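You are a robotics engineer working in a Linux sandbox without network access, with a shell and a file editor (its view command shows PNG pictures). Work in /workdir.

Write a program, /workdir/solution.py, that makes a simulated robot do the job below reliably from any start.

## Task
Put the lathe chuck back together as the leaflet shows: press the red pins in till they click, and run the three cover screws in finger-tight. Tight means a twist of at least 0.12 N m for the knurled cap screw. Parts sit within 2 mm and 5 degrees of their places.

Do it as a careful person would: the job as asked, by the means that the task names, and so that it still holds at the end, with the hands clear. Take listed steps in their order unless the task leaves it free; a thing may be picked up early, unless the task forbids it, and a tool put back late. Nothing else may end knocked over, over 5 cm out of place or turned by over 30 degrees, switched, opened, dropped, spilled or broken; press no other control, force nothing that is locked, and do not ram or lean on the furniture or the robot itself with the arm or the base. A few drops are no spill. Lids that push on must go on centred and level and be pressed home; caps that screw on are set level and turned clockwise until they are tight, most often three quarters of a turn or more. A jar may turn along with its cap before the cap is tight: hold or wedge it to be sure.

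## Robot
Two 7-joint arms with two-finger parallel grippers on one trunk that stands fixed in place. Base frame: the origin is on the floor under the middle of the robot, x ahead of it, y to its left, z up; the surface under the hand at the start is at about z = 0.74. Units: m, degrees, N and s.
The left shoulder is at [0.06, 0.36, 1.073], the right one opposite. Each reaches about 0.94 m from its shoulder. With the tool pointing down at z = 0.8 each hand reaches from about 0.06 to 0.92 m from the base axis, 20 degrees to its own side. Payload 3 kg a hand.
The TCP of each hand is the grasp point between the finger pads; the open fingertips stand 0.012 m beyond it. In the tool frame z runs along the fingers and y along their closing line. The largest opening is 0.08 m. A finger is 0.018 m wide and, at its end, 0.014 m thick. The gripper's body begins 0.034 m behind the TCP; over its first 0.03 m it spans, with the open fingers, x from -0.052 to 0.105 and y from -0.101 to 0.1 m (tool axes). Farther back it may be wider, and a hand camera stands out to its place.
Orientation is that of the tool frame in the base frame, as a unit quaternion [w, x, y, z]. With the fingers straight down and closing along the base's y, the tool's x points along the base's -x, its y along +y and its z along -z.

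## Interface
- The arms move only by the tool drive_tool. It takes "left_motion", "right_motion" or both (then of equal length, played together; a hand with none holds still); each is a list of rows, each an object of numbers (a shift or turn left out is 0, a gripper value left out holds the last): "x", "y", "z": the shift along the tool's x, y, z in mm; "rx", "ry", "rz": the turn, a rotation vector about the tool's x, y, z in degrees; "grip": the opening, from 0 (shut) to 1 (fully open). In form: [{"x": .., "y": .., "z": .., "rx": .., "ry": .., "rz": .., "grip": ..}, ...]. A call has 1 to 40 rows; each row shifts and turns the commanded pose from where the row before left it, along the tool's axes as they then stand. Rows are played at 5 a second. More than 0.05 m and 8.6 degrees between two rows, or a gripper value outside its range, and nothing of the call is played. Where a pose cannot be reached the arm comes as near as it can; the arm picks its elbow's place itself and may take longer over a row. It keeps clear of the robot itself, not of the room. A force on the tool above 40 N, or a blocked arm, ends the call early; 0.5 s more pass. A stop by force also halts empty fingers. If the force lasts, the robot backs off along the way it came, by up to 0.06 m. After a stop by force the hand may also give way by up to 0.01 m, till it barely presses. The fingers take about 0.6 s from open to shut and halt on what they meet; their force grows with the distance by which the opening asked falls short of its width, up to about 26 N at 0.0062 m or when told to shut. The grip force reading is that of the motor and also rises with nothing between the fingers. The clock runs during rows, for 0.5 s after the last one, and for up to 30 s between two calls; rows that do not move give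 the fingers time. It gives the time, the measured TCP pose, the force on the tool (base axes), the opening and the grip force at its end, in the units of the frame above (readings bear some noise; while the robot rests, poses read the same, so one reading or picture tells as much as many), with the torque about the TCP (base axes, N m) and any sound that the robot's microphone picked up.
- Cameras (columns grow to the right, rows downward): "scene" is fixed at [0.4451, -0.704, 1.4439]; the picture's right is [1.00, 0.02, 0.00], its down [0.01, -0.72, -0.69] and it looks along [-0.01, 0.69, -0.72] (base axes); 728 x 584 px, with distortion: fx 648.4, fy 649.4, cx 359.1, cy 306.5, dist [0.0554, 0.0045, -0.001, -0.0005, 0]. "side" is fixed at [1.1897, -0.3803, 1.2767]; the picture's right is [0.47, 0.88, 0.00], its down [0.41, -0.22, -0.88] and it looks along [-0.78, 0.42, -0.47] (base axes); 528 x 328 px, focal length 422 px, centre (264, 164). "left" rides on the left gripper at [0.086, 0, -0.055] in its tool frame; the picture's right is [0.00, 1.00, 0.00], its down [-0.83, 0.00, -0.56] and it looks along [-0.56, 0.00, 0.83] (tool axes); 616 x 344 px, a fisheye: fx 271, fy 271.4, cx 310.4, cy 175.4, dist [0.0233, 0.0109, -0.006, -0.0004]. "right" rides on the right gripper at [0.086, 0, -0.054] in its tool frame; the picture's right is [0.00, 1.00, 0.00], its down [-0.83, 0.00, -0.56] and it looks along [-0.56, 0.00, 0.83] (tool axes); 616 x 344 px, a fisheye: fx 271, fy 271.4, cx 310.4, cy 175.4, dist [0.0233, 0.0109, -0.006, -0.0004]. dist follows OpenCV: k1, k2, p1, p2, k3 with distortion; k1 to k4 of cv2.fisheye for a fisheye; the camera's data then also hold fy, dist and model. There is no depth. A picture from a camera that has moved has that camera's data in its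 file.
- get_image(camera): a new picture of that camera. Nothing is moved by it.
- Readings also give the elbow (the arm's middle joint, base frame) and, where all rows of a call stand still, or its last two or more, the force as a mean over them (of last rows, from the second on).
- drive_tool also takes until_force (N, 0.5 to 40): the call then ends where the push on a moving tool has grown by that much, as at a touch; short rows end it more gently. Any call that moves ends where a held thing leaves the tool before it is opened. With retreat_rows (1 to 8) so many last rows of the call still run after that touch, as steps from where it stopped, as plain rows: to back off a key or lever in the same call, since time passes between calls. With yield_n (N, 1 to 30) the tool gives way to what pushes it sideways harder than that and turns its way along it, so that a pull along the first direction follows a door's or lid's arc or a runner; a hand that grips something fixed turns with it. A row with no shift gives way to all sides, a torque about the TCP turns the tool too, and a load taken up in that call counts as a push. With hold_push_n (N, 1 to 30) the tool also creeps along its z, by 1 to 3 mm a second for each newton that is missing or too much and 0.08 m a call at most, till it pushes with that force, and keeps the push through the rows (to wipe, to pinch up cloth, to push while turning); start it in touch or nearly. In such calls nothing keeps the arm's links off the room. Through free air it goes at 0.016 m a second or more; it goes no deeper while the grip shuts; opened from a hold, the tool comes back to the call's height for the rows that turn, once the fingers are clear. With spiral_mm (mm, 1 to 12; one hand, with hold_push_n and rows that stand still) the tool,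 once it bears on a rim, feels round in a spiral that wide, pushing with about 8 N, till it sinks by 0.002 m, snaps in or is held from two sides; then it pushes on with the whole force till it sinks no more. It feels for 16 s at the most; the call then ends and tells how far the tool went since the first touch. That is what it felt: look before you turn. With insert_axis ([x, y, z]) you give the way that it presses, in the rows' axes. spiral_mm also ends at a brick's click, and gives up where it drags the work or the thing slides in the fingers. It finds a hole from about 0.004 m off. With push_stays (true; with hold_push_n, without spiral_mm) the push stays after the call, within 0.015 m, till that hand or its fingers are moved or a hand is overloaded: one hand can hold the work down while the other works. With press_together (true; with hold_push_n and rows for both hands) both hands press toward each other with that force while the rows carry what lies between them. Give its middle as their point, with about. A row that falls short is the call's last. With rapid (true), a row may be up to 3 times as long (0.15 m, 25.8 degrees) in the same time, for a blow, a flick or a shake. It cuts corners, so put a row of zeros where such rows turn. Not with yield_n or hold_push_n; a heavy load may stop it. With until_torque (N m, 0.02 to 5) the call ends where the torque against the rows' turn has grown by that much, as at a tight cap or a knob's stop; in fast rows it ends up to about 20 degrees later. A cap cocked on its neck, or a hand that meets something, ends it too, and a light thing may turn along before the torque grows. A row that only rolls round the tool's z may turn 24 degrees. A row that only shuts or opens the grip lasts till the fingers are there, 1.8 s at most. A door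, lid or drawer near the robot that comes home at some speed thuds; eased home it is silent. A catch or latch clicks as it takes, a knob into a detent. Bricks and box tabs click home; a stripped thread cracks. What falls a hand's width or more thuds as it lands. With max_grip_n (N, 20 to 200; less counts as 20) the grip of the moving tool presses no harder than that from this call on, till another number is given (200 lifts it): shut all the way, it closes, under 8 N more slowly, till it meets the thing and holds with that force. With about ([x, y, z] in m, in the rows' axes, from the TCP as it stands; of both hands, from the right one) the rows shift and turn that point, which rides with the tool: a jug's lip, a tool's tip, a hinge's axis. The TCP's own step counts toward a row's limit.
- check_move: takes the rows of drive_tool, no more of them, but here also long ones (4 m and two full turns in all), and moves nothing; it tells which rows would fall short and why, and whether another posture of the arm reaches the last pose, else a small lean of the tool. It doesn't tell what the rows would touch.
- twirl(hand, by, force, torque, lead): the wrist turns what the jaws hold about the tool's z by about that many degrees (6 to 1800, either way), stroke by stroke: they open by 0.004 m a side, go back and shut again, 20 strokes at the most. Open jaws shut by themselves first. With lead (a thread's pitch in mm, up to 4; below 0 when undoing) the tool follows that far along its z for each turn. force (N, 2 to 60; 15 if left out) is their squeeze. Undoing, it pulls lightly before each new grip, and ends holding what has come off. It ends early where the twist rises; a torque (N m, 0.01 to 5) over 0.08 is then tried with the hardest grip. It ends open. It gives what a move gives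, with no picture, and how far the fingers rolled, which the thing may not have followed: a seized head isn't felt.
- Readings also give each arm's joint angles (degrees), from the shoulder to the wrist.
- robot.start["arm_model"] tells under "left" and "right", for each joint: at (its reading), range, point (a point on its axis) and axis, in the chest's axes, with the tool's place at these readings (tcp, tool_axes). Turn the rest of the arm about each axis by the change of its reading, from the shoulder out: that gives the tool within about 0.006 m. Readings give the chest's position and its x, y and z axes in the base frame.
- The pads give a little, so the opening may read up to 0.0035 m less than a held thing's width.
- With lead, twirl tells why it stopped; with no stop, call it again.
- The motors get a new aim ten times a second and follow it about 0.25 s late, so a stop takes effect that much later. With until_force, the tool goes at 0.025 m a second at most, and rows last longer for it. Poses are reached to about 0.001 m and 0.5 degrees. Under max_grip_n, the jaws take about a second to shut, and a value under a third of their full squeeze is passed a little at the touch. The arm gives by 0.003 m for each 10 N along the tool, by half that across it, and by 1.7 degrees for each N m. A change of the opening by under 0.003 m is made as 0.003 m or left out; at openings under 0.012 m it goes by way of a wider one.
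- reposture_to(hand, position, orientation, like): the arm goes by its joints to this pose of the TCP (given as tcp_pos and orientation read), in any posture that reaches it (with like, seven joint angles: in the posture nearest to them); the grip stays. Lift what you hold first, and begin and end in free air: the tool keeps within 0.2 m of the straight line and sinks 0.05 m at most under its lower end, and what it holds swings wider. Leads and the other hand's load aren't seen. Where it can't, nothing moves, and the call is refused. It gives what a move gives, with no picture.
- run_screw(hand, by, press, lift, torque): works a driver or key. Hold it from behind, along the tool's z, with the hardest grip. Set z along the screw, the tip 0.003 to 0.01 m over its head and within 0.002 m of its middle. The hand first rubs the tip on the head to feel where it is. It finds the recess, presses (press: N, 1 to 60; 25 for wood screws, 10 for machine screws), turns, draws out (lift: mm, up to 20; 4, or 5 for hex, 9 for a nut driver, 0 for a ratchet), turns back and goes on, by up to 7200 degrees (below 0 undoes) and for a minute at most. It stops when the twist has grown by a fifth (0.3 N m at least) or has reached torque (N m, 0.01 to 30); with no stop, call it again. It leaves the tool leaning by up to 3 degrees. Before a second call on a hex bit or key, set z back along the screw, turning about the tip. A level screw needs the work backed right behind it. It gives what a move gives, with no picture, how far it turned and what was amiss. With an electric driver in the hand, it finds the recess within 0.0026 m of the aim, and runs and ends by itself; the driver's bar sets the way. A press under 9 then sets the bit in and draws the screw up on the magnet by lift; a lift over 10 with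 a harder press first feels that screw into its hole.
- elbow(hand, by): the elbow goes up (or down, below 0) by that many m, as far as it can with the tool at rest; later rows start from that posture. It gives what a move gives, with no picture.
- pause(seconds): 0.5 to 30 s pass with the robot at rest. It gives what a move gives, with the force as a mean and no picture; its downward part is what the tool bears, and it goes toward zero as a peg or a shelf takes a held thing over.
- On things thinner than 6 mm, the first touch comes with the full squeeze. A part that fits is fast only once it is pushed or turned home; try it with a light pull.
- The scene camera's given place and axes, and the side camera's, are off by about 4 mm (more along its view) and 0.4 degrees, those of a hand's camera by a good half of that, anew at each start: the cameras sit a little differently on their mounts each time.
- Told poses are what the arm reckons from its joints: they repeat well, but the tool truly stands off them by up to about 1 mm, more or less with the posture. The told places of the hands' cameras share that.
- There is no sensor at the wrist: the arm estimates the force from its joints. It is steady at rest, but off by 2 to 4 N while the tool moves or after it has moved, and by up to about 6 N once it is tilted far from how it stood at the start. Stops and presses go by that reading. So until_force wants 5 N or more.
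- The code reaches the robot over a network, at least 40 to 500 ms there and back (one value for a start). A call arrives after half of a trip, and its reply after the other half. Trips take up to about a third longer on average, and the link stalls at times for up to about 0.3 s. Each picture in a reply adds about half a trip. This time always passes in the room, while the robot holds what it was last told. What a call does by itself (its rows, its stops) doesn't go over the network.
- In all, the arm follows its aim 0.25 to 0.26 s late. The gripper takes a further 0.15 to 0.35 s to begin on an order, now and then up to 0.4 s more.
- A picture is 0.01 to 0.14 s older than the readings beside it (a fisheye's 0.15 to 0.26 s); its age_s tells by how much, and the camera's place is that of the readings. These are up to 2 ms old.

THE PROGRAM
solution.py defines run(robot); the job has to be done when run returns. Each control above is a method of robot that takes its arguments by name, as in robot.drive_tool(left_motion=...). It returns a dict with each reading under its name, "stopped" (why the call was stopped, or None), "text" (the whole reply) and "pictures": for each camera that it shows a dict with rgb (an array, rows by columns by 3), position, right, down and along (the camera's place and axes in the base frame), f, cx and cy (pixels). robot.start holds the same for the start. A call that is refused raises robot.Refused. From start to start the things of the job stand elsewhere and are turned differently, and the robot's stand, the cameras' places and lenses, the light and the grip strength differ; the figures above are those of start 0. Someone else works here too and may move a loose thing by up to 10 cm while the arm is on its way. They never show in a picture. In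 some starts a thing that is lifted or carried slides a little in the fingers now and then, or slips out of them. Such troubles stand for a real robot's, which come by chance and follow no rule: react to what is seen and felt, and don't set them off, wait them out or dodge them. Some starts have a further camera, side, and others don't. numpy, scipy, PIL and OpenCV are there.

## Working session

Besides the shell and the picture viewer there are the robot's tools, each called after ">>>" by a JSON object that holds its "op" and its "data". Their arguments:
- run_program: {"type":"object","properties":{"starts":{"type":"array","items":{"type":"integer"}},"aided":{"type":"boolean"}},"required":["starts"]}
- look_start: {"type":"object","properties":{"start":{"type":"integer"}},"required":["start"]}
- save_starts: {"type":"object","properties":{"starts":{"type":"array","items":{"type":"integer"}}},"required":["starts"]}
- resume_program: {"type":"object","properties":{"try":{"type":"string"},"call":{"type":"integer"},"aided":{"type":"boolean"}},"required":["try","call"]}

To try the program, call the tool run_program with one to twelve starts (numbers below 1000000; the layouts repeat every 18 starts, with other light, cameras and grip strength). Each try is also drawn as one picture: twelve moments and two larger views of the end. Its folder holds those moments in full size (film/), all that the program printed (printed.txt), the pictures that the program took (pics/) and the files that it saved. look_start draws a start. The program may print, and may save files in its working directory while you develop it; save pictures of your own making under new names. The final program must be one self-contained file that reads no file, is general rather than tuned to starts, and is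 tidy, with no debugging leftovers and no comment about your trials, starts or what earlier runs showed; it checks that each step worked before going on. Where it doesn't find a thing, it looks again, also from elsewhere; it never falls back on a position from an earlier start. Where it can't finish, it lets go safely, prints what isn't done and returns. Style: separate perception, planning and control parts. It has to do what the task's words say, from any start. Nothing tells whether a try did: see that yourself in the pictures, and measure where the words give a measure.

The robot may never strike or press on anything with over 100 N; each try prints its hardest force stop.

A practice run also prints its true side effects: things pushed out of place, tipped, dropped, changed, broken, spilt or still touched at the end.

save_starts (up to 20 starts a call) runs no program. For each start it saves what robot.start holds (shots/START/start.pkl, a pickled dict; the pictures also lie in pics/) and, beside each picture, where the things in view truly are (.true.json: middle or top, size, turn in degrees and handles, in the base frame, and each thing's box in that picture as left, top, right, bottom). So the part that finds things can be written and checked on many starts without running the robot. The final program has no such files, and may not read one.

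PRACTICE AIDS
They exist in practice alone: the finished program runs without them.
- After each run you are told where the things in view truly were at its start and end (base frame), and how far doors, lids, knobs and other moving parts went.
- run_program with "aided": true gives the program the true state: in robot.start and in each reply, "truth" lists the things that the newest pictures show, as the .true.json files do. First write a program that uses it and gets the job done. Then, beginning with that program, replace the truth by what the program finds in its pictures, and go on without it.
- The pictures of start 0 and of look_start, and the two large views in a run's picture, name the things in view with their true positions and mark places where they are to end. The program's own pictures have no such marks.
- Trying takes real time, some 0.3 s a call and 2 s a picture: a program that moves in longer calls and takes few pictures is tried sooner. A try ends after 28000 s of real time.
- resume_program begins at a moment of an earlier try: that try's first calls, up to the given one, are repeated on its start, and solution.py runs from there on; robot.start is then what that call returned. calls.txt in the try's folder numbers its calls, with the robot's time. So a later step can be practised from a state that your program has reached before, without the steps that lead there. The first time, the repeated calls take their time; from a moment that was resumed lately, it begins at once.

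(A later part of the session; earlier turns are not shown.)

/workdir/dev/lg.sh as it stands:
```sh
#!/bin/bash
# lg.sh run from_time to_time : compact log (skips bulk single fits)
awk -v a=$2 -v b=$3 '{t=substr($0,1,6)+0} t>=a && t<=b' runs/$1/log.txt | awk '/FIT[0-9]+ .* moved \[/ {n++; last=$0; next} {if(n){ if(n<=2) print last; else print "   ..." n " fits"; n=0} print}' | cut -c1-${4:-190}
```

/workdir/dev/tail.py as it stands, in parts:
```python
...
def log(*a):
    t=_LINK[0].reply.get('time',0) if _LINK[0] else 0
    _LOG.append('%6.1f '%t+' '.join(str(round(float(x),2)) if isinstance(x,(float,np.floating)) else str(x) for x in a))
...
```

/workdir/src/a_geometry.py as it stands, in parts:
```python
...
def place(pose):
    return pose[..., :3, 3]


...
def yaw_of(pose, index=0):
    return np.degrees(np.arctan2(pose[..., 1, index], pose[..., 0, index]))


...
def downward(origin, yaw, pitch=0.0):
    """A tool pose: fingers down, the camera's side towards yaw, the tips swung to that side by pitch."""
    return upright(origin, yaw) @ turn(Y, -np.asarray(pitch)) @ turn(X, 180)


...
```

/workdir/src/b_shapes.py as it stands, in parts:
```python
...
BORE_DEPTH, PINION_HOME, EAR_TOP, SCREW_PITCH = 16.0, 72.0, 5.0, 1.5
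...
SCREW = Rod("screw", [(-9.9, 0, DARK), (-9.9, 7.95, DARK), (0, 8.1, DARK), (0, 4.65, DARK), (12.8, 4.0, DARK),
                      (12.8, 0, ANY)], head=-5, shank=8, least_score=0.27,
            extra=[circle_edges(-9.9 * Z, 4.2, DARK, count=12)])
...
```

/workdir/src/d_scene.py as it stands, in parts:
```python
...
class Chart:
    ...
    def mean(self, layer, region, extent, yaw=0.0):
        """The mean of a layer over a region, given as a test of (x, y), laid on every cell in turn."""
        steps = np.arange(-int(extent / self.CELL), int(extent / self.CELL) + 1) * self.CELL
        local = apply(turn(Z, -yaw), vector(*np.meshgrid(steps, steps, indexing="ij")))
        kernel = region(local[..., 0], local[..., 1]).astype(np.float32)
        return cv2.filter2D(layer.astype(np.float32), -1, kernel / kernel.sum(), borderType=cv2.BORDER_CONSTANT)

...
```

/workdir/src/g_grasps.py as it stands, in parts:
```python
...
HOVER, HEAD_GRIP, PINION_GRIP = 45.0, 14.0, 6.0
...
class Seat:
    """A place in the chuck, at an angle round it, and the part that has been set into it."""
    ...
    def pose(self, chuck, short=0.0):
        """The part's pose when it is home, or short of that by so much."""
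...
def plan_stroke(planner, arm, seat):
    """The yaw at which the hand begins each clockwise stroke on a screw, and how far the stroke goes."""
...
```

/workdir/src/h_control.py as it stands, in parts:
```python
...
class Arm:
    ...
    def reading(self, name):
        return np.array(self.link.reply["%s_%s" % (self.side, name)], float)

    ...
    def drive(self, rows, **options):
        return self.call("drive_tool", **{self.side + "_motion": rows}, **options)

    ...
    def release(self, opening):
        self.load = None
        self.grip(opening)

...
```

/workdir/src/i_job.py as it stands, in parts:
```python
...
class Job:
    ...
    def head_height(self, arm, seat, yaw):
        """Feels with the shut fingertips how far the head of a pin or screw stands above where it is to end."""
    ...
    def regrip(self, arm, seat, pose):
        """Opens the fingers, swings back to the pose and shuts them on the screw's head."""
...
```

```bash
cd /workdir && for s in 1811 1806 1803; do echo == $s; grep "w 13\.[0-9]" runs/022_start$s/log.txt | cut -c1-130 | head -14; done; grep -h "NOTE height" runs/022_*/log.txt | awk '{print $4}' | sort -n | tr '\n' ' '; ls shots/18/pics | head; head -c 600 shots/18/pics/*scene.true.json
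```

```text
== 1811
 851.0  #456 l m6 [499.1 101.9 837.1] F [ 0.9  0.4 -0.9] w 13.5 j7 70 _force=8 STOP6
 852.0  #457 l m2 [499.2 101.9 837.1] F [-0.6  1.2  4.4] w 13.2 j7 70 _force=8 
 858.5  #458 l m30 [499.6 101.9 836. ] F [1.2 1.1 1.1] w 13.2 j7 -144 torque=0.3 
 865.5  #463 l g [499.3 101.8 836.1] F [-1.1  0.3 -2.2] w 13.2 j7 70  
 870.1  #464 l m10 [499.8 101.8 835.1] F [ 3.   1.9 -0.1] w 13.2 j7 -145 torque=0.3 
 875.4  #467 l g [499.3 101.9 834.8] F [-1.2  1.4 -0.4] w 13.2 j7 70  
 878.0  #468 l m10 [499.8 101.6 833.9] F [ 0.3  0.5 -1.8] w 13.2 j7 -145 torque=0.3 
 882.9  #471 l g [499.1 102.  833.8] F [ 0.1  2.  -1.9] w 13.2 j7 69  
 886.0  #472 l m10 [499.7 101.6 832.9] F [-0.2  1.8 -0.8] w 13.2 j7 -144 torque=0.3 
 891.2  #475 l g [499.3 101.9 832.8] F [-0.8  1.1 -1.2] w 13.2 j7 69  
 894.1  #476 l m10 [499.7 101.8 832. ] F [ 0.   2.4 -0.8] w 13.2 j7 -144 torque=0.3 
 899.1  #479 l g [499.2 101.7 831.8] F [-0.1  0.9 -1.5] w 13.2 j7 69  
 902.0  #480 l m10 [499.7 101.8 831.2] F [-0.2  1.5 -1.8] w 13.5 j7 -142 torque=0.3 STOP10
 906.9  #483 l g [499.3 101.9 831.2] F [-0.1  1.9 -1.3] w 13.5 j7 69  
== 1806
 816.3  #420 l g [560.7  50.7 837.5] F [2.9 0.6 0. ] w 13.5 j7 73  
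 819.0  #421 l m10 [559.7  51.  835.9] F [ 0.8 -1.4  0. ] w 13.2 j7 -142 torque=0.3 
 824.5  #424 l g [560.3  50.5 835.8] F [-0.1 -1.   0.2] w 13.2 j7 73  
 827.1  #425 l m10 [559.8  50.7 834.9] F [ 1.5 -1.6 -0.3] w 13.2 j7 -141 torque=0.3 
 832.5  #428 l g [560.3  50.4 835.4] F [ 2.5 -2.7  1.6] w 13.2 j7 72  
 835.3  #429 l m10 [559.7  50.5 834.1] F [2.9 0.9 0.2] w 13.2 j7 -141 torque=0.3 
 841.5  #433 l g [560.6  50.3 833.5] F [1.1 0.7 4.9] w 13.8 j7 73  
 845.4  #434 l m10 [559.6  50.9 832.9] F [ 1.3 -0.7  4.3] w 13.2 j7 -142 torque=0.3 
 850.5  #437 l g [560.4  50.5 832.9] F [ 1.3 -1.1  0.6] w 13.5 j7 73  stopped in row 1 (left hand): the force on the tool passed i
 854.7  #438 l m10 [560.   50.6 832.1] F [ 1.4 -1.9  1.2] w 13.2 j7 -136 torque=0.3 STOP10
 862.1  #443 l g [560.   50.5 832. ] F [ 1.1 -2.1  0.3] w 13.8 j7 72  
 863.1  #444 l m10 [560.   50.1 832.2] F [ 2.  -1.5 -0.6] w 13.5 j7 72 torque=0.15 STOP2
1175.9  #606 l g [649.7 102.  837.4] F [ 1.3 -2.3  1.8] w 13.5 j7 74  
1178.6  #607 l m10 [650.4 102.5 836.2] F [ 0.5 -2.4  2.9] w 13.2 j7 -141 torque=0.3 
== 1803
1048.0  #504 l g [409.7  49.9 836.1] F [0.2 1.3 2.2] w 13.3 j7 69  
1049.9  #505 l m10 [409.8  50.2 835.9] F [ 0.7 -1.  -0.4] w 13.3 j7 0 torque=0.3 STOP4
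1065.8  #513 l m10 [410.3  49.7 834.7] F [-1.7  0.5 -0.8] w 13.3 j7 -149 torque=0.3 
1076.4  #518 l m10 [410.2  49.9 833.6] F [-2.1  2.6  3.1] w 13.3 j7 -148 torque=0.3 
1083.6  #522 l g [410.1  50.1 833.5] F [-0.2 -0.8  0. ] w 13.8 j7 69  
1086.8  #523 l m10 [409.9  50.1 832.7] F [0.2 0.5 3.5] w 13.3 j7 -148 torque=0.3 
1092.3  #526 l g [410.1  50.4 832.8] F [ 0.  -1.   0.1] w 13.3 j7 69  stopped in row 1 (left hand): the force on the tool passed i
1106.2  #532 l m10 [409.6  49.7 831.3] F [-0.2 -0.6  1.5] w 13.8 j7 -58 torque=0.3 STOP7
1112.5  #536 l m10 [409.6  50.  831.3] F [ 0.2 -0.9 -0.1] w 13.3 j7 56 torque=0.15 STOP4
1193.9  #576 l m30 [500.2  -2.  836.1] F [ 1.4 -0.3 -0.6] w 13.3 j7 -144 torque=0.3 
1221.0  #589 l g [499.5  -2.1 834. ] F [2.4 1.  0.1] w 13.3 j7 70  
1224.2  #590 l m10 [500.5  -2.4 833.2] F [3.  0.4 1.1] w 13.3 j7 -144 torque=0.3 
1231.4  #594 l g [499.2  -2.4 833.3] F [-0.2  0.7  4.1] w 13.3 j7 70  
1234.2  #595 l m10 [500.6  -2.4 832.4] F [ 2.8 -1.   1.3] w 13.3 j7 -144 torque=0.3 
-1.08 -0.89 -0.89 -0.71 -0.62 -0.51 -0.4 -0.38 -0.36 -0.31 -0.26 -0.25 -0.25 -0.23 -0.22 -0.19 -0.18 -0.16 -0.11 -0.1 -0.06 -0.05 -0.03 -0.01 -0.0 0.01 0.02 0.06 0.07 0.08 0.09 0.09 0.09 0.1 0.1 0.12 0.12 0.15 0.17 0.2 0.2 0.21 0.21 0.22 0.25 0.27 0.29 0.3 0.3 0.32 0.35 0.36 0.36 0.44 0.44 0.45 0.46 0.48 0.5 0.52 0.54 0.55 0.66 0.66 0.78 0.81 0.81 0.82 0.83 0.95 1.27 1.48 2.0 2.09 3.92 4.11 4.2 4.22 4.34 4.48 4.58 4.83 4.86 4.99 5.03 5.09 5.21 5.33 5.4 5.42 5.43 5.44 5.45 5.55 5.59 5.7 5.73 5.73 5.79 5.83 5.89 5.94 5.98 6.06 6.09 6.19 6.28 6.3 6.31 6.36 6.38 6.41 6.42 6.45 6.54 6.76 6.84 7.0 000_left.json
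000_left.png
000_left.true.json
000_right.json
000_right.png
000_right.true.json
000_scene.json
000_scene.png
000_scene.true.json
000_side.json
{"time_s": 0.0, "things": [{"name": "scroll gear", "centre": [0.609, 0.278, 0.752], "size": [0.099, 0.099, 0.024], "yaw": 50.0, "tilt": 0, "foot_top_z": [0.74, 0.764], "box": [463, 370, 530, 430]}, {"name": "thrust ring", "centre": [0.364, 0.267, 0.744], "size": [0.052, 0.052, 0.008], "yaw": 50.0, "tilt": 0, "foot_top_z": [0.74, 0.748], "box": [443, 266, 473, 291]}, {"name": "back cover", "centre": [0.561, 0.497, 0.75], "size": [0.126, 0.121, 0.02], "yaw": -104.0, "tilt": 0, "foot_top_z": [0.74, 0.76], "box": [586, 328, 672, 395]}, {"name": "pinion", "centre": [0.37, -0.135, 0.761], "size": [0
```

```bash
cd /workdir && for d in runs/022_*; do echo -n "$d: "; grep -B1 "NOTE height" $d/log.txt | grep -v "^--" | paste - - | awk '{printf "%s%s ", $3, $NF}'; echo; done; grep -h "passed i" runs/022_*/log.txt | cut -c1-260
```

```text
runs/022_start1800: l5.73 l0.36 l5.73 l0.25 l6.45 l0.44 r0.02 r-0.19 l0.46 
runs/022_start1801: l6.54 l4.34 l0.66 l6.06 l0.66 l6.76 l4.86 l0.55 r0.44 r0.95 l0.45 
runs/022_start1803: l5.44 l0.22 r5.4 r-0.71 r6.41 r4.11 r0.09 l-0.18 l-0.16 l-0.25 
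runs/022_start1805: r7.0 r1.27 l5.03 l0.32 r6.3 r1.48 l-0.01 l0.12 l0.12 
runs/022_start1806: l4.58 l-0.31 l4.2 l-0.22 l5.09 l-0.1 l-0.51 l-0.23 l-0.4 
runs/022_start1807: l6.38 l0.3 r6.84 r3.92 r0.15 l5.7 l0.08 l0.09 l0.2 l0.17 
runs/022_start1809: r5.94 r0.35 l4.99 l0.29 l6.19 l0.48 l2.09 l2.0 l-0.0 l-0.11 l0.07 
runs/022_start1811: l4.83 l-0.38 r5.83 r4.22 r0.21 l5.21 l-0.62 l-0.89 l-0.89 l-1.08 
runs/022_start1812: r5.89 r0.06 r5.98 r0.27 l5.42 l0.2 l0.3 l-0.25 l0.21 
runs/022_start1815: l5.59 l0.09 l5.79 l0.1 l6.09 l4.48 l0.78 l-0.03 l0.1 r-0.36 
runs/022_start1816: l6.31 l0.52 r6.36 r0.82 l6.42 l0.81 l0.81 l0.5 l0.36 
runs/022_start1817: r6.28 r0.54 r5.43 r0.83 l5.55 l0.01 l-0.06 l-0.05 l5.45 l5.33 l-0.26 
 712.6  #336 l m40 [579.4 100.5 833.9] F [0.8 0.  0.6] w 5.4 j7 -146 _force=34 heard: snap | stopped in row 20 (left hand): the force on the tool passed its limit at 50 N (the readings are from after the stop); the commanded pose is now the measured one
 403.9  #215 l m21 [630.3 100.8 833.1] F [-0.8  0.2 -0.6] w 0.0 j7 59 _force=39 heard: snap | stopped in row 12 (left hand): the force on the tool passed its limit at 46 N (the readings are from after the stop); the commanded pose is now the measured one
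 579.7  #317 l m21 [540.   49.4 833.1] F [-1.3  0.6  0.2] w 0.0 j7 -20 _force=39 heard: snap | stopped in row 13 (left hand): the force on the tool passed its limit at 62 N (the readings are from after the stop); the commanded pose is now the measured one
 423.1  #202 l m40 [529.5  50.4 833.3] F [-0.8  0.7  1.2] w 0.0 j7 -109 _force=34 heard: snap | stopped in row 20 (left hand): the force on the tool passed its limit at 51 N (the readings are from after the stop); the commanded pose is now the measured one
1092.3  #526 l g [410.1  50.4 832.8] F [ 0.  -1.   0.1] w 13.3 j7 69  stopped in row 1 (left hand): the force on the tool passed its limit at 40 N (the readings are from after the stop); the commanded pose is now the measured one
1189.7  #646 r m8 [ 454.1 -323.6  771.5] F [0.1 0.3 2. ] w 32.9 j7 7 _force=8 stopped in row 1 (right hand): the force on the tool passed its limit at 51 N (the readings are from after the stop); the commanded pose is now the measured one
 850.5  #437 l g [560.4  50.5 832.9] F [ 1.3 -1.1  0.6] w 13.5 j7 73  stopped in row 1 (left hand): the force on the tool passed its limit at 40 N (the readings are from after the stop); the commanded pose is now the measured one
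 415.1  #221 r m40 [489.4 152.6 833. ] F [-0.1  0.5  2.6] w 10.0 j7 59 _force=34 heard: snap | stopped in row 22 (right hand): the force on the tool passed its limit at 45 N (the readings are from after the stop); the commanded pose is now the measured one
1131.0  #608 l g [499.4  -1.8 834.6] F [-0.4  0.8 -0.3] w 13.5 j7 71  stopped in row 1 (left hand): the force on the tool passed its limit at 40 N (the readings are from after the stop); the commanded pose is now the measured one
 533.3  #301 l m21 [632.3 -50.  835.3] F [-0.2  0.2  1.4] w 1.0 j7 -46 _force=39 heard: snap | stopped in row 14 (left hand): the force on the tool passed its limit at 40 N (the readings are from after the stop); the commanded pose is now the measured one
```

```bash
cd /workdir && cat > dev/s1.py <<'E'
import re,glob,sys,numpy as np
rows=[]
for f in sorted(glob.glob('runs/02[12]_*/log.txt')):
    L=[]
    for l in open(f):
        m=re.match(r'\s*([\d.]+)\s+#(\d+) (\w) (\w+) \[\s*(\S+)\s+(\S+)\s+(\S+?)\s*\] F .* w (\S+) j7 (\S+)(.*)',l)
        if m: L.append(dict(n=int(m[2]),k=m[4],p=np.array([float(m[i]) for i in (5,6,7)]),w=float(m[8]),j=float(m[9]),rest=m[10]))
        elif 'NOTE height' in l: L.append(dict(k='H',h=float(l.split()[-1]),rest=''))
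    i=0; cur=[]
    for i,e in enumerate(L):
        if 'torque=' in e['rest']:
            pr=L[i-1]; cur.append((pr,(pr['j']-e['j']),L[i-2],e))
        if e['k']=='H' and cur:
            z=L[i-2]['p'][2]   # tcp at touch
            if e['h']<1.2:
                tot=sum(c[1] for c in cur); rem=tot
                print(f.split('/')[1],'total',tot,'start z rel',round(cur[0][0]['p'][2]-z,1),'felt',e['h'])
                for pr,d,pp,ee in cur:
                    if pr['k']=='g': rows.append((pp['p'][2]-z-rem*1.5/360,pr['w'],rem,pr['p'][2]-pp['p'][2]))
                    rem-=d
                cur=[]
r=np.array(rows)
for lo in np.arange(-11,-5,0.33):
    s=r[(r[:,0]>=lo)&(r[:,0]<lo+0.33)]
    if len(s): print(round(lo,2),len(s),'narrow',(s[:,1]<14.2).sum(),'mean rem',s[:,2].mean().round(),'w',np.percentile(s[:,1],[0,50,100]))
E
python dev/s1.py | cut -c1-100
```

```text
021_start10 total 1296.0 start z rel -0.9 felt 0.58
021_start10 total 1361.0 start z rel -1.3 felt 0.6
021_start10 total 1306.0 start z rel -2.2 felt 0.8
021_start12 total 1502.0 start z rel -1.7 felt 0.35
021_start12 total 1661.0 start z rel -0.8 felt 0.24
021_start12 total 1323.0 start z rel -1.0 felt 0.26
021_start13 total 1335.0 start z rel -1.8 felt -0.13
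021_start13 total 1313.0 start z rel -1.3 felt -0.22
021_start13 total 1310.0 start z rel -1.6 felt -0.11
021_start14 total 1309.0 start z rel -2.0 felt 0.05
021_start14 total 1315.0 start z rel -1.8 felt 0.15
021_start14 total 1357.0 start z rel -2.7 felt 0.16
021_start15 total 1655.0 start z rel -1.4 felt 0.24
021_start15 total -1725.0 start z rel -2.6 felt -0.03
021_start15 total 1419.0 start z rel -2.5 felt 0.25
021_start2 total 1718.0 start z rel -1.2 felt -0.25
021_start2 total -1468.0 start z rel -2.1 felt -0.23
021_start2 total 1723.0 start z rel -2.5 felt -0.25
021_start3 total 1305.0 start z rel -1.0 felt -0.03
021_start3 total 1305.0 start z rel -2.0 felt 0.18
021_start3 total 1295.0 start z rel -1.1 felt 0.17
021_start6 total -1319.0 start z rel -2.1 felt -0.49
021_start6 total 1397.0 start z rel -1.5 felt 0.39
021_start6 total 1682.0 start z rel -1.1 felt 0.19
021_start8 total 1587.0 start z rel -2.2 felt 0.22
021_start8 total 1349.0 start z rel -2.2 felt 0.03
021_start8 total -1323.0 start z rel -2.5 felt 0.01
022_start1800 total -1271.0 start z rel -2.7 felt 0.02
022_start1800 total -1415.0 start z rel -2.2 felt -0.19
022_start1800 total 1705.0 start z rel -1.4 felt 0.46
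022_start1801 total -1321.0 start z rel -2.2 felt 0.44
022_start1801 total -1107.0 start z rel -4.1 felt 0.95
022_start1801 total 1720.0 start z rel -1.5 felt 0.45
022_start1803 total 1394.0 start z rel -1.4 felt -0.18
022_start1803 total 1345.0 start z rel -1.8 felt -0.16
022_start1803 total 1523.0 start z rel -0.9 felt -0.25
022_start1805 total 1558.0 start z rel -1.9 felt -0.01
022_start1805 total 1503.0 start z rel -1.5 felt 0.12
022_start1805 total 1739.0 start z rel -1.9 felt 0.12
022_start1806 total 1280.0 start z rel -1.3 felt -0.51
022_start1806 total 1351.0 start z rel -1.8 felt -0.23
022_start1806 total 1317.0 start z rel -1.1 felt -0.4
022_start1807 total 1705.0 start z rel -1.4 felt 0.09
022_start1807 total 1691.0 start z rel -1.6 felt 0.2
022_start1807 total 1425.0 start z rel -2.3 felt 0.17
022_start1809 total 1462.0 start z rel -1.8 felt -0.0
022_start1809 total 1709.0 start z rel -1.5 felt -0.11
022_start1809 total 1306.0 start z rel -1.7 felt 0.07
022_start1811 total 1281.0 start z rel 0.3 felt -0.89
022_start1811 total 1321.0 start z rel 2.9 felt -0.89
022_start1811 total 1307.0 start z rel 0.2 felt -1.08
022_start1812 total 1303.0 start z rel -1.2 felt 0.3
022_start1812 total 1351.0 start z rel -0.8 felt -0.25
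022_start1812 total 1299.0 start z rel 0.0 felt 0.21
022_start1815 total 1341.0 start z rel -3.0 felt -0.03
022_start1815 total 1328.0 start z rel -2.6 felt 0.1
022_start1815 total -1411.0 start z rel -1.6 felt -0.36
022_start1816 total 1628.0 start z rel -2.0 felt 0.81
022_start1816 total 1287.0 start z rel -1.5 felt 0.5
022_start1816 total 1368.0 start z rel -1.5 felt 0.36
022_start1817 total 1341.0 start z rel -2.3 felt -0.06
022_start1817 total 1494.0 start z rel -3.1 felt -0.05
022_start1817 total 1386.0 start z rel -2.1 felt -0.26
-10.01 1 narrow 0 mean rem 434.0 w [14.9 14.9 14.9]
-9.68 10 narrow 0 mean rem 743.0 w [14.8  15.05 15.2 ]
-9.35 11 narrow 0 mean rem 727.0 w [14.9 14.9 15.2]
-9.02 34 narrow 0 mean rem 677.0 w [14.8 14.9 15.4]
-8.69 42 narrow 1 mean rem 757.0 w [13.5 14.9 15.4]
-8.36 48 narrow 2 mean rem 553.0 w [13.4 15.  15.5]
-8.03 53 narrow 4 mean rem 440.0 w [13.5 14.9 15.7]
-7.7 60 narrow 5 mean rem 438.0 w [13.3 15.  15.6]
-7.37 65 narrow 3 mean rem 572.0 w [13.5 14.9 15.6]
-7.04 52 narrow 9 mean rem 494.0 w [13.2  14.85 15.4 ]
-6.71 19 narrow 6 mean rem 560.0 w [13.2 14.7 15.6]
-6.38 18 narrow 12 mean rem 415.0 w [13.2 13.2 15.1]
-6.05 8 narrow 5 mean rem 411.0 w [13.2  13.35 15.1 ]
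-5.72 7 narrow 5 mean rem 464.0 w [13.2 13.2 14.8]
-5.39 2 narrow 1 mean rem 422.0 w [13.2  14.15 15.1 ]
-5.06 2 narrow 1 mean rem -230.0 w [13.4  14.15 14.9 ]
```

```bash
cd /workdir && cat dev/build.py; cp solution.py dev/solution_022.py; dev/lg.sh 022_start1817 1198 1260 150
```

```text
import sys,glob
mode=sys.argv[1] if len(sys.argv)>1 else 'debug'
src=''.join(open(f).read() for f in sorted(glob.glob('/workdir/src/*.py'))).rstrip()+'\n'
if mode not in ('debug','final'): src+='\n\n'+open(f'/workdir/dev/{mode}.py').read()
if mode!='final': src+=open('/workdir/dev/tail.py').read()
compile(src,'solution.py','exec'); open('/workdir/solution.py','w').write(src); print(mode,src.count('\n'),'lines')
1198.9  #602 l g [500.1  52.6 833.4] F [-0.9  0.6  0. ] w 15.4 j7 77  
1201.6  #603 l m10 [500.   52.6 832. ] F [-1.  -0.5 -0.7] w 15.4 j7 -136 torque=0.3 
1203.4  #604 l g [500.   52.6 831.9] F [-0.3  0.4 -1. ] w 23.5 j7 -136  
1206.2  #605 l m10 [500.3  53.5 831.8] F [0.1 1.1 0.2] w 23.5 j7 77  
1207.6  #606 l g [500.8  53.  832.2] F [ 0.8 -0.1 -0.2] w 15.4 j7 77  
1210.3  #607 l m10 [499.7  52.9 831.1] F [-4.8  1.3  0.2] w 15.4 j7 -137 torque=0.3 
1212.1  #608 l g [499.8  52.9 831.2] F [-1.4 -0.5  0.1] w 23.3 j7 -137  
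1215.0  #609 l m11 [501.2  52.7 831.1] F [ 0.1  0.  -1.1] w 23.3 j7 77  
1216.1  #610 l m2 [499.3  52.5 831.2] F [-0.2  0.7 -0.3] w 23.3 j7 76  
1217.3  #611 l m2 [500.1  53.5 831.3] F [ 0.4  0.1 -0.6] w 23.3 j7 76  
1218.7  #612 l g [500.6  53.  831.4] F [0.  0.1 0. ] w 15.4 j7 76  
1221.4  #613 l m10 [499.9  52.7 830. ] F [-0.2  0.1 -0.4] w 15.4 j7 -137 torque=0.3 
1222.8  #614 l g [499.9  52.6 830. ] F [ 0.8  0.5 -0.6] w 23.3 j7 -137  
1225.7  #615 l m11 [500.6  53.3 830.3] F [-1.3  1.   0.4] w 23.3 j7 76  
1227.0  #616 l g [500.8  52.9 830.2] F [-0.9 -0.7 -0.5] w 15.4 j7 76  
1230.5  #617 l m10 [500.5  52.6 829.9] F [-2.3  0.6  2.7] w 14.7 j7 -137 torque=0.3 
1231.9  #618 l g [500.3  52.9 829.1] F [-0.8  0.7  0. ] w 22.9 j7 -137  
1234.8  #619 l m11 [500.   53.5 829.1] F [-1.8  1.1 -0.7] w 22.9 j7 76  
1235.9  #620 l m2 [500.3  51.9 830.2] F [-0.4  2.7 -1.1] w 22.9 j7 76  
1237.2  #621 l g [500.1  52.4 830.2] F [-2.6  4.8  2.4] w 14.7 j7 76  
1238.7  #622 l m10 [500.8  52.7 830.2] F [-0.6  1.4 -0.5] w 15.4 j7 62 torque=0.15 STOP4
1240.0  #623 l g [500.7  52.7 830.2] F [-1.4  1.  -0.7] w 23.3 j7 61  
1241.4  #624 l m3 [500.6  52.5 849.9] F [ 0.3  1.4 -1.1] w 23.3 j7 61  
1242.7  #625 l g [500.5  52.6 849.8] F [-0.2  1.  -0.6] w 0.0 j7 61  
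1245.6  #626 l m12 [500.6  52.5 837.4] F [-1.   0.9  0.5] w 0.0 j7 61 _force=7 STOP11
1247.2  #627 l m4 [500.5  52.5 837.4] F [-0.8  0.6  0.5] w 0.0 j7 61 _force=7 STOP4
1248.4  #628 l m2 [500.2  52.6 849.2] F [ 0.6  0.2 -0.6] w 0.0 j7 61  
1248.4 NOTE height -0.26
1249.6  #629 l m2 [500.2  52.6 849.2] F [ 0.4  0.2 -0.4] w 0.0 j7 61  
1250.9  #630 l m3 [500.8  53.1 875. ] F [-1.1  1.  -0.6] w 0.0 j7 60  
1253.5  #631 l J [ 400.   470.4 1049.6] F [-1.3  0.9  0.2] w 0.0 [ -7 -33 -10 154  -7  59 -12]  
```

```bash
cd /workdir && sed -n 608,616p runs/022_start1817/calls.txt; cat > dev/x_tq.py <<'E'
def run(robot):
    def d(rows,**k):
        r=robot.drive_tool(left_motion=rows,**k); return r
    def s(r): return '%d:%.2f(%.1f,z%.1f)%s'%(r['left_joint angles'][6],r['left_ft_torque'][2],1000*r['left_width'],1000*r['left_tcp_pos'][2],'S' if r['stopped'] else '')
    print('start',s(robot.start))
    for stroke in range(3):
        out=[]
        for i in range(18):
            r=d([{'rz':6,'z':0.025}]*2); out.append(s(r))
        print(' '.join(out)); 
        r=d([{'grip':0.29}]); print('open',s(r))
        r=d([{'rz':-24}]*9+[{}]); print('back',s(r))
        r=d([{'grip':0}]); print('shut',s(r))
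E
python dev/build.py x_tq
```

```text
608 1215.0 s drive_tool
609 1216.1 s drive_tool
610 1217.3 s drive_tool
611 1218.7 s drive_tool
612 1221.4 s drive_tool
613 1222.8 s drive_tool
614 1225.7 s drive_tool
615 1227.0 s drive_tool
616 1230.5 s drive_tool
x_tq 2022 lines
```

>>> {"op": "resume_program", "data": {"try": "022_start1817", "call": 611}}

```text
start 1817: the program ran to its end; ended at 1309 s after 63 calls; force stops 5, the hardest at 62 N; side effects: none; picture: runs/023_start1817/film.png
truly, at the start (base frame, m): scroll gear middle [0.475, 0.179, 0.752], turned 161.0 degrees; thrust ring middle [0.343, 0.122, 0.744], turned 105.0 degrees; back cover middle [0.489, 0.4, 0.75], turned -12.0 degrees; pinion middle [0.487, -0.141, 0.761], turned -98.0 degrees; pinion middle [0.478, -0.205, 0.761], turned -98.0 degrees; pinion middle [0.469, -0.27, 0.761], turned -98.0 degrees; retaining pin middle [0.488, -0.366, 0.746], turned -54.0 degrees; knurled cap screw middle [0.337, -0.004, 0.748], turned -72.0 degrees; retaining pin middle [0.385, -0.169, 0.746], turned -177.0 degrees; knurled cap screw middle [0.424, -0.469, 0.748], turned -165.0 degrees; retaining pin middle [0.308, -0.256, 0.746], turned -99.0 degrees; knurled cap screw middle [0.535, -0.375, 0.748], turned -58.0 degrees; leaflet middle [0.756, -0.036, 0.873], turned -97.0 degrees; parts block middle [0.521, -0.211, 0.749], turned -98.0 degrees
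truly, at the end (base frame, m): scroll gear middle [0.47, 0.0, 0.786], turned -166.0 degrees; thrust ring middle [0.47, 0.0, 0.802], turned -74.0 degrees; back cover middle [0.475, 0.008, 0.817], turned 149.0 degrees; pinion middle [0.445, 0.043, 0.794], turned -150.0 degrees; pinion middle [0.445, -0.042, 0.794], turned -30.0 degrees; pinion middle [0.519, 0.0, 0.794], turned 90.0 degrees; retaining pin middle [0.53, 0.0, 0.81], turned -152.0 degrees; knurled cap screw middle [0.41, 0.0, 0.814], turned 107.0 degrees; retaining pin middle [0.446, 0.08, 0.756], turned 177.0 degrees; knurled cap screw middle [0.5, 0.052, 0.818], turned 95.0 degrees; retaining pin middle [0.44, -0.052, 0.81], turned 80.0 degrees; knurled cap screw middle [0.5, -0.052, 0.813], turned -65.0 degrees; parts block middle [0.521, -0.211, 0.749], turned -98.0 degrees; leaflet middle [0.756, -0.036, 0.873], turned -97.0 degrees
start 25:-0.20(0.0,z828.9)
13:-0.20(0.0,z829.0) 2:-0.10(0.0,z829.1) -9:-0.18(0.0,z828.9) -20:-0.14(0.0,z828.8) -32:-0.27(0.0,z828.8) -44:0.07(0.0,z829.3) -56:-0.06(0.0,z829.0) -67:-0.14(0.0,z828.8) -79:-0.13(0.0,z828.7) -91:-0.11(0.0,z828.8) -103:-0.17(0.0,z829.0) -115:-0.08(0.0,z828.8) -127:-0.18(0.0,z828.7) -138:-0.26(0.0,z828.8) -150:-0.11(0.0,z828.7) -162:-0.09(0.0,z828.6) -174:-0.22(0.0,z828.9) -186:-0.15(0.0,z828.7)
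open -186:-0.12(22.0,z829.3)
back 26:0.05(23.1,z828.8)
shut 25:0.08(0.0,z828.7)
13:-0.05(0.0,z828.8) 2:0.14(0.0,z829.1) -9:-0.30(0.0,z828.9) -21:-0.15(0.0,z828.7) -32:0.00(0.0,z828.7) -44:-0.08(0.0,z829.0) -56:-0.10(0.0,z828.6) -67:-0.12(0.0,z828.7) -79:-0.12(0.0,z828.9) -91:-0.04(0.0,z829.2) -103:-0.08(0.0,z829.3) -115:-0.19(0.0,z829.1) -127:-0.07(0.0,z828.7) -138:-0.29(0.0,z828.9) -150:-0.12(0.0,z828.9) -162:-0.18(0.0,z829.0) -174:-0.21(0.0,z829.1) -186:-0.25(0.0,z829.1)
open -186:-0.06(21.8,z829.4)
back 26:-0.25(23.1,z829.1)
shut 25:-0.30(0.0,z828.7)
13:-0.12(0.0,z829.0) 2:-0.21(0.0,z829.6) -9:-0.01(0.0,z829.2) -20:-0.05(0.0,z829.1) -32:-0.24(0.0,z829.3) -44:-0.11(0.0,z829.5) -56:-0.02(0.0,z829.4) -67:-0.15(0.0,z829.3) -79:-0.27(0.0,z829.5) -91:-0.10(0.0,z828.7) -103:-0.14(0.0,z828.8) -115:-0.26(0.0,z828.9) -127:-0.17(0.0,z828.7) -138:-0.17(0.0,z828.7) -150:-0.24(0.0,z829.1) -162:0.03(0.0,z829.0) -174:-0.23(0.0,z829.3) -186:-0.05(0.0,z829.3)
open -186:-0.15(21.3,z830.3)
back 26:-0.01(23.1,z828.9)
shut 26:0.00(0.0,z828.9)
cpu 0 calls 0 pics 0
```

```bash
cd /workdir && cat > dev/x_tq.py <<'E'
def run(robot):
    def d(rows,**k):
        r=robot.drive_tool(left_motion=rows,**k); return r
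    def s(r): return '%d:%.2f%s'%(r['left_joint angles'][6],r['left_ft_torque'][2],'S' if r['stopped'] else '')
    print('start',s(robot.start))
    print('rest',' '.join(s(d([{}]*3)) for i in range(6)))
    print('pause',' '.join(s(robot.pause(seconds=1)) for i in range(6)))
    print('steps',' '.join(s(d([{'rz':6}]*2)) for i in range(10)))
    print('steps+rest',' '.join(s(d([{'rz':-6}]*2+[{}]*3)) for i in range(10)))
    print('rest',' '.join(s(d([{}]*3)) for i in range(6)))
    for tq in (0.05,0.08,0.12,0.15,0.2):
        out=[]
        for i in range(8):
            r=d([{'rz':6}]*10,until_torque=tq); out.append(s(r)); j=r['left_joint angles'][6]
            d([{'rz':(j-18)/3}]*3+[{}])
        print(tq,' '.join(out))
    print(r['text'])
E
python dev/build.py x_tq
```

```text
x_tq 2026 lines
```

>>> {"op": "run_program", "data": {"starts": [1817], "aided": true}}

```text
start 1817: the program ran to its end; ended at 216 s after 118 calls; force stops 0; side effects: none; picture: runs/024_start1817/film.png
truly, at the start (base frame, m): scroll gear middle [0.475, 0.179, 0.752], turned 161.0 degrees; thrust ring middle [0.343, 0.122, 0.744], turned 105.0 degrees; back cover middle [0.489, 0.4, 0.75], turned -12.0 degrees; pinion middle [0.487, -0.141, 0.761], turned -98.0 degrees; pinion middle [0.478, -0.205, 0.761], turned -98.0 degrees; pinion middle [0.469, -0.27, 0.761], turned -98.0 degrees; retaining pin middle [0.488, -0.366, 0.746], turned -54.0 degrees; knurled cap screw middle [0.337, -0.004, 0.748], turned -72.0 degrees; retaining pin middle [0.385, -0.169, 0.746], turned -177.0 degrees; knurled cap screw middle [0.424, -0.469, 0.748], turned -165.0 degrees; retaining pin middle [0.308, -0.256, 0.746], turned -99.0 degrees; knurled cap screw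 middle [0.535, -0.375, 0.748], turned -58.0 degrees; leaflet middle [0.756, -0.036, 0.873], turned -97.0 degrees; parts block middle [0.521, -0.211, 0.749], turned -98.0 degrees
truly, at the end (base frame, m): scroll gear middle [0.475, 0.179, 0.752], turned 161.0 degrees; thrust ring middle [0.343, 0.122, 0.744], turned 105.0 degrees; back cover middle [0.489, 0.4, 0.75], turned -12.0 degrees; pinion middle [0.487, -0.141, 0.761], turned -98.0 degrees; pinion middle [0.478, -0.205, 0.761], turned -98.0 degrees; pinion middle [0.469, -0.27, 0.761], turned -98.0 degrees; retaining pin middle [0.488, -0.366, 0.746], turned -54.0 degrees; knurled cap screw middle [0.337, -0.004, 0.748], turned -72.0 degrees; retaining pin middle [0.385, -0.169, 0.746], turned -177.0 degrees; knurled cap screw middle [0.424, -0.469, 0.748], turned -165.0 degrees; retaining pin middle [0.308, -0.256, 0.746], turned -99.0 degrees; knurled cap screw middle [0.535, -0.375, 0.748], turned -58.0 degrees; leaflet middle [0.756, -0.036, 0.873], turned -97.0 degrees; parts block middle [0.521, -0.211, 0.749], turned -98.0 degrees
start 37:0.00
rest 37:0.00 37:-0.02 37:-0.01 37:-0.02 37:0.01 37:-0.02
pause 37:-0.02 37:-0.01 37:-0.02 37:0.00 37:0.00 37:-0.01
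steps 25:0.01 13:-0.22 1:-0.11 -10:-0.20 -22:-0.21 -34:-0.13 -46:0.05 -58:-0.05 -70:-0.16 -82:-0.08
steps+rest -70:-0.30 -58:-0.04 -46:-0.10 -34:0.10 -22:-0.18 -10:-0.05 1:-0.17 13:-0.10 25:-0.07 37:-0.07
rest 37:-0.09 37:-0.08 37:-0.06 37:-0.10 37:-0.08 37:-0.06
0.05 -22:-0.17 8:-0.21S -42:-0.34 -42:-0.09 8:-0.15S 9:-0.13S -32:-0.13S -42:-0.20
0.08 -42:-0.01 -42:-0.14 -30:-0.24S 13:-0.12S -42:-0.09 6:-0.19S -14:-0.16S 14:-0.04S
0.12 -41:-0.16 2:0.03S 3:-0.17S -42:-0.07 -34:-0.19S -41:-0.19 8:-0.16S -41:-0.24
0.15 -15:-0.09S 3:0.01S -42:-0.22 -1:-0.06S -42:-0.13 -41:-0.06 9:-0.10S -36:-0.07S
0.2 -42:-0.22 -42:-0.26 -41:-0.08 -41:-0.18 -41:-0.05 -42:-0.16 -41:-0.07 -42:-0.12
time: 213.9
left_tcp_pos: [0.4835, 0.0376, 1.0372]
left_orientation: [-0.003, 0.635, 0.772, -0.006]
left_force: [-0.7, 1.2, -0.4]
left_ft_torque: [-0.09, -0.08, -0.12]
left_width: 0.0801
left_grip_force: 0.0
left_joint angles: [19.2, -0.4, 17.9, 124.1, 0.9, 56.6, -42.4]
left_elbow: [0.1239, 0.3109, 1.3898]
right_tcp_pos: [0.382, -0.3469, 1.1065]
right_orientation: [-0.003, 0.0, 1.0, 0.001]
right_force: [0.3, -0.4, -0.9]
right_ft_torque: [0.07, -0.18, -0.01]
right_width: 0.0801
right_grip_force: 0.0
right_joint angles: [2.5, -42.9, -0.2, 151.9, 0.0, 71.4, 2.3]
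right_elbow: [-0.0949, -0.3671, 1.361]
left joints allow a turn about the tool's z of: [160.0, -160.0]
chest position: [-0.0, 0.0, 1.073]
chest axes: [[1.0, 0.0, 0.0], [0.0, 1.0, 0.0], [0.0, 0.0, 1.0]]
cpu 0 calls 0 pics 0
```

```bash
cd /workdir && cat > dev/x_tq.py <<'E'
def run(robot):
    job=Job(robot); job.seats=[Seat(SCREW,60),Seat(SCREW,180)]
    def probe(arm,seat):
        yaw,stroke=plan_stroke(job.planner,arm,seat)
        out=job.head_height(arm,seat,yaw); tot=stroke; print('felt',round(out,2))
        tz=lambda: arm.reading('ft_torque')[2]
        for i in range(10):
            job.regrip(arm,seat,downward(place(seat.pose(arm.chuck,max(out-1.5,-0.8)))+HEAD_GRIP*Z,yaw))
            w=arm.opening; t0=tz()
            step,n=(24,stroke//24) if i<5 else (24,2) if i<7 else (4,3)
            st=arm.drive([{'rz':step,'z':step*SCREW_PITCH/360}]*n)
            turned=(yaw+10-yaw_of(arm.tool))%360-10; tot+=turned
            t1=tz(); arm.drive([{}]*3); t2=tz(); arm.release(seat.release_opening); t3=tz(); arm.drive([{}]*3); t4=tz()
            out-=turned*SCREW_PITCH/360
            print('%4d w%.1f before %.2f end %.2f rest %.2f open %.2f rest %.2f  twist %.2f %.2f'%(tot,w,t0,t1,t2,t3,t4,t1-t3,t2-t4),st or '',[l for l in arm.link.reply['text'].splitlines() if 'heard' in l])
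        print('felt',round(job.head_height(arm,seat,yaw_of(arm.tool)),2))
    job.run_screw_in=probe
    job.run()
E
python dev/build.py x_tq
```

```text
x_tq 2027 lines
```

>>> {"op": "run_program", "data": {"starts": [1817,1811], "aided": true}}

```text
start 1817: the program ran to its end; ended at 478 s after 268 calls; force stops 0; side effects: none; picture: runs/025_start1817/film.png
truly, at the start (base frame, m): scroll gear middle [0.475, 0.179, 0.752], turned 161.0 degrees; thrust ring middle [0.343, 0.122, 0.744], turned 105.0 degrees; back cover middle [0.489, 0.4, 0.75], turned -12.0 degrees; pinion middle [0.487, -0.141, 0.761], turned -98.0 degrees; pinion middle [0.478, -0.205, 0.761], turned -98.0 degrees; pinion middle [0.469, -0.27, 0.761], turned -98.0 degrees; retaining pin middle [0.488, -0.366, 0.746], turned -54.0 degrees; knurled cap screw middle [0.337, -0.004, 0.748], turned -72.0 degrees; retaining pin middle [0.385, -0.169, 0.746], turned -177.0 degrees; knurled cap screw middle [0.424, -0.469, 0.748], turned -165.0 degrees; retaining pin middle [0.308, -0.256, 0.746], turned -99.0 degrees; knurled cap screw middle [0.535, -0.375, 0.748], turned -58.0 degrees; leaflet middle [0.756, -0.036, 0.873], turned -97.0 degrees; parts block middle [0.521, -0.211, 0.749], turned -98.0 degrees
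truly, at the end (base frame, m): scroll gear middle [0.475, 0.179, 0.752], turned 161.0 degrees; thrust ring middle [0.343, 0.122, 0.744], turned 105.0 degrees; back cover middle [0.489, 0.4, 0.75], turned -12.0 degrees; pinion middle [0.487, -0.141, 0.761], turned -98.0 degrees; pinion middle [0.478, -0.205, 0.761], turned -98.0 degrees; pinion middle [0.469, -0.27, 0.761], turned -98.0 degrees; retaining pin middle [0.488, -0.366, 0.746], turned -54.0 degrees; knurled cap screw middle [0.41, 0.0, 0.813], turned 100.0 degrees; retaining pin middle [0.385, -0.169, 0.746], turned -177.0 degrees; knurled cap screw middle [0.424, -0.469, 0.748], turned -165.0 degrees; retaining pin middle [0.308, -0.256, 0.746], turned -99.0 degrees; knurled cap screw middle [0.5, -0.052, 0.814], turned 170.0 degrees; parts block middle [0.521, -0.211, 0.749], turned -98.0 degrees
felt 7.78
 480 w13.4 before -0.05 end -0.04 rest -0.02 open -0.07 rest -0.09  twist 0.03 0.07  []
 720 w13.4 before -0.02 end -0.03 rest -0.03 open -0.16 rest -0.17  twist 0.13 0.14  []
 961 w13.4 before -0.12 end -0.08 rest 0.02 open 0.05 rest 0.07  twist -0.13 -0.05  []
1201 w13.4 before -0.14 end -0.06 rest -0.05 open -0.06 rest -0.06  twist 0.00 0.01  []
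1442 w13.4 before -0.22 end -0.23 rest -0.22 open -0.26 rest -0.27  twist 0.03 0.05  []
1490 w13.4 before -0.15 end -0.27 rest -0.32 open -0.21 rest -0.22  twist -0.06 -0.10  []
1539 w14.7 before -0.23 end -0.26 rest -0.29 open -0.17 rest -0.19  twist -0.09 -0.10  []
1551 w14.7 before -0.19 end -0.14 rest -0.18 open -0.13 rest -0.13  twist -0.01 -0.05  []
1563 w14.7 before -0.09 end -0.14 rest -0.22 open -0.16 rest -0.16  twist 0.02 -0.06  []
1575 w14.7 before -0.24 end -0.24 rest -0.24 open -0.22 rest -0.22  twist -0.02 -0.02  []
felt -0.84
felt 7.37
 480 w15.4 before 0.07 end -0.23 rest -0.22 open -0.22 rest -0.22  twist -0.01 0.00  []
 721 w15.2 before -0.09 end -0.08 rest -0.08 open -0.16 rest -0.15  twist 0.08 0.07  []
 961 w15.2 before -0.07 end -0.24 rest -0.26 open -0.23 rest -0.26  twist -0.01 0.00  []
1202 w15.2 before -0.11 end -0.10 rest -0.09 open -0.11 rest -0.10  twist 0.01 0.01  []
1442 w15.2 before 0.06 end -0.23 rest -0.24 open -0.23 rest -0.24  twist 0.00 0.00  []
1490 w15.2 before -0.19 end -0.13 rest -0.16 open -0.15 rest -0.14  twist 0.02 -0.02  []
1539 w15.4 before -0.22 end -0.11 rest -0.13 open -0.14 rest -0.15  twist 0.03 0.02  []
1551 w15.6 before -0.16 end -0.13 rest -0.14 open -0.11 rest -0.13  twist -0.02 -0.01  []
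1563 w15.4 before -0.15 end -0.19 rest -0.19 open -0.20 rest -0.20  twist 0.01 0.01  []
1575 w15.0 before -0.18 end -0.39 rest -0.39 open -0.36 rest -0.38  twist -0.03 -0.01  []
felt -0.25
The chuck is together: the pins are pressed home and the screws are tight.
cpu 24 calls 268 pics 21

start 1811: the program ran to its end; ended at 484 s after 287 calls; force stops 0; side effects: none; picture: runs/025_start1811/film.png
truly, at the start (base frame, m): scroll gear middle [0.439, 0.219, 0.752], turned 175.0 degrees; thrust ring middle [0.611, 0.138, 0.744], turned 11.0 degrees; back cover middle [0.546, 0.434, 0.75], turned 170.0 degrees; pinion middle [0.446, -0.172, 0.761], turned -90.0 degrees; pinion middle [0.446, -0.237, 0.761], turned -90.0 degrees; pinion middle [0.445, -0.302, 0.761], turned -90.0 degrees; retaining pin middle [0.64, -0.131, 0.746], turned -104.0 degrees; knurled cap screw middle [0.37, -0.067, 0.748], turned 21.0 degrees; retaining pin middle [0.474, -0.343, 0.756], turned -129.0 degrees; knurled cap screw middle [0.681, -0.199, 0.748], turned -174.0 degrees; retaining pin middle [0.339, -0.18, 0.746], turned 157.0 degrees; knurled cap screw middle [0.504, -0.421, 0.748], turned -177.0 degrees; parts block middle [0.489, -0.237, 0.749], turned -90.0 degrees; leaflet middle [0.782, 0.117, 0.873], turned -97.0 degrees; cutting fluid bottle middle [1.035, -0.26, 0.961], turned 90.0 degrees
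truly, at the end (base frame, m): scroll gear middle [0.439, 0.219, 0.752], turned 175.0 degrees; thrust ring middle [0.611, 0.138, 0.744], turned 11.0 degrees; back cover middle [0.546, 0.434, 0.75], turned 170.0 degrees; pinion middle [0.446, -0.172, 0.761], turned -90.0 degrees; pinion middle [0.446, -0.237, 0.761], turned -90.0 degrees; pinion middle [0.445, -0.302, 0.761], turned -90.0 degrees; retaining pin middle [0.64, -0.131, 0.746], turned -104.0 degrees; knurled cap screw middle [0.37, -0.067, 0.748], turned 21.0 degrees; retaining pin middle [0.474, -0.343, 0.756], turned -129.0 degrees; knurled cap screw middle [0.41, 0.05, 0.813], turned -66.0 degrees; retaining pin middle [0.339, -0.18, 0.746], turned 157.0 degrees; knurled cap screw middle [0.5, -0.002, 0.813], turned -52.0 degrees; parts block middle [0.489, -0.237, 0.749], turned -90.0 degrees
felt 6.44
 480 w14.4 before 0.14 end 0.20 rest 0.20 open 0.14 rest 0.15  twist 0.06 0.05  []
 721 w14.4 before 0.25 end 0.14 rest 0.17 open 0.14 rest 0.13  twist 0.00 0.04  []
 961 w14.7 before 0.10 end 0.09 rest 0.06 open 0.07 rest 0.08  twist 0.02 -0.02  []
1201 w14.7 before 0.04 end 0.01 rest 0.05 open 0.06 rest 0.07  twist -0.05 -0.02  []
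1441 w14.4 before 0.07 end 0.15 rest 0.12 open 0.04 rest 0.06  twist 0.11 0.06  []
1489 w14.7 before 0.03 end 0.22 rest 0.16 open 0.20 rest 0.19  twist 0.02 -0.03  []
1537 w14.4 before 0.14 end 0.06 rest 0.04 open 0.08 rest 0.06  twist -0.02 -0.02  []
1549 w14.4 before 0.01 end 0.19 rest 0.14 open 0.04 rest 0.03  twist 0.15 0.11  []
1560 w14.4 before 0.05 end 0.27 rest 0.23 open 0.09 rest 0.08  twist 0.18 0.15  []
1572 w14.4 before 0.12 end 0.20 rest 0.18 open 0.03 rest 0.03  twist 0.17 0.15  []
felt 0.43
Setback with the screw: it is not where it was seen.
felt 6.84
 480 w14.7 before 0.13 end 0.12 rest 0.15 open 0.17 rest 0.16  twist -0.05 -0.01  []
 720 w14.7 before 0.01 end -0.02 rest -0.02 open 0.00 rest -0.02  twist -0.02 0.00  []
 960 w14.7 before -0.06 end 0.09 rest 0.10 open 0.11 rest 0.11  twist -0.02 -0.01  []
1201 w14.7 before 0.09 end 0.09 rest 0.12 open 0.12 rest 0.11  twist -0.03 0.01  []
1440 w14.7 before 0.08 end 0.21 rest 0.24 open 0.05 rest 0.06  twist 0.16 0.18  []
1488 w15.0 before -0.02 end 0.08 rest 0.04 open 0.05 rest 0.07  twist 0.03 -0.03  []
1537 w15.0 before 0.01 end 0.09 rest 0.04 open 0.06 rest 0.04  twist 0.03 0.00  []
1548 w15.0 before 0.09 end 0.25 rest 0.18 open 0.08 rest 0.07  twist 0.17 0.11  []
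1561 w15.0 before 0.09 end 0.26 rest 0.21 open 0.06 rest 0.06  twist 0.20 0.15  []
1572 w15.0 before 0.05 end 0.25 rest 0.21 open 0.09 rest 0.09  twist 0.16 0.12  []
felt 0.24
The chuck is together: the pins are pressed home and the screws are tight.
cpu 33 calls 287 pics 27
```

```bash
cd /workdir && ls dev runs | head -150 | tr '\n' ' '; grep -l twirl dev/*.py; grep -h -i "twirl" runs/*/calls.txt | wc -l; for d in runs/*; do n=$(grep -c twirl $d/calls.txt); [ $n -gt 0 ] && echo $d $n; done
```

```text
dev: ba1.npy ba1.py build.py cam0.py chucks.pkl close.pkl col1.py core.py e1.py e10.py e2.py e3.py e4.py e5.py e6.py e7.py e8.py e9.py ed.py h1.py h2.py h3.py h4.py h5.pkl h5.py h6.py h7.py h8.py held.pkl k1.py k2.py k3.py k4.py k4a.txt k4b.txt k5.py k6.py k7.py k8.py k9.py lay.py lg.sh lib0.py lib1.py m.png m1.png m2.png me1.py me2.py mock.py montage.py p1.py p2.out p2.py p2a.out p2a.txt p2b.out p2b.txt p3.py pin21.pkl q1.py q2.py q3.py q4.py q5.py q6.py s1.py show.py solution_022.py t1.py t2.py t3.py t4.py t5.py t6.py t7.py t8.py t9.py tail.py vf.py x1.py x2.py x3.py x_tq.py  runs: 002_start0 003_start0 004_start0 005_start0 006_start0 007_start0 008_start0 009_start0 010_start0 012_start11 012_start16 012_start5 012_start6 012_start7 012_start9 015_start11 015_start16 015_start5 015_start6 015_start8 015_start9 016_start0 017_start0 018_start0 019_start0 020_start1 020_start11 020_start16 020_start17 020_start2 020_start3 020_start4 020_start5 020_start6 020_start7 020_start8 020_start9 021_start10 021_start12 021_start13 021_start14 021_start15 021_start16 021_start17 021_start2 021_start3 021_start5 021_start6 021_start8 022_start1800 022_start1801 022_start1803 022_start1805 022_start1806 022_start1807 022_start1809 022_start1811 022_start1812 022_start1815 022_start1816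 022_start1817 023_start1817 024_start1817 dev/e7.py
4
runs/008_start0 4
```

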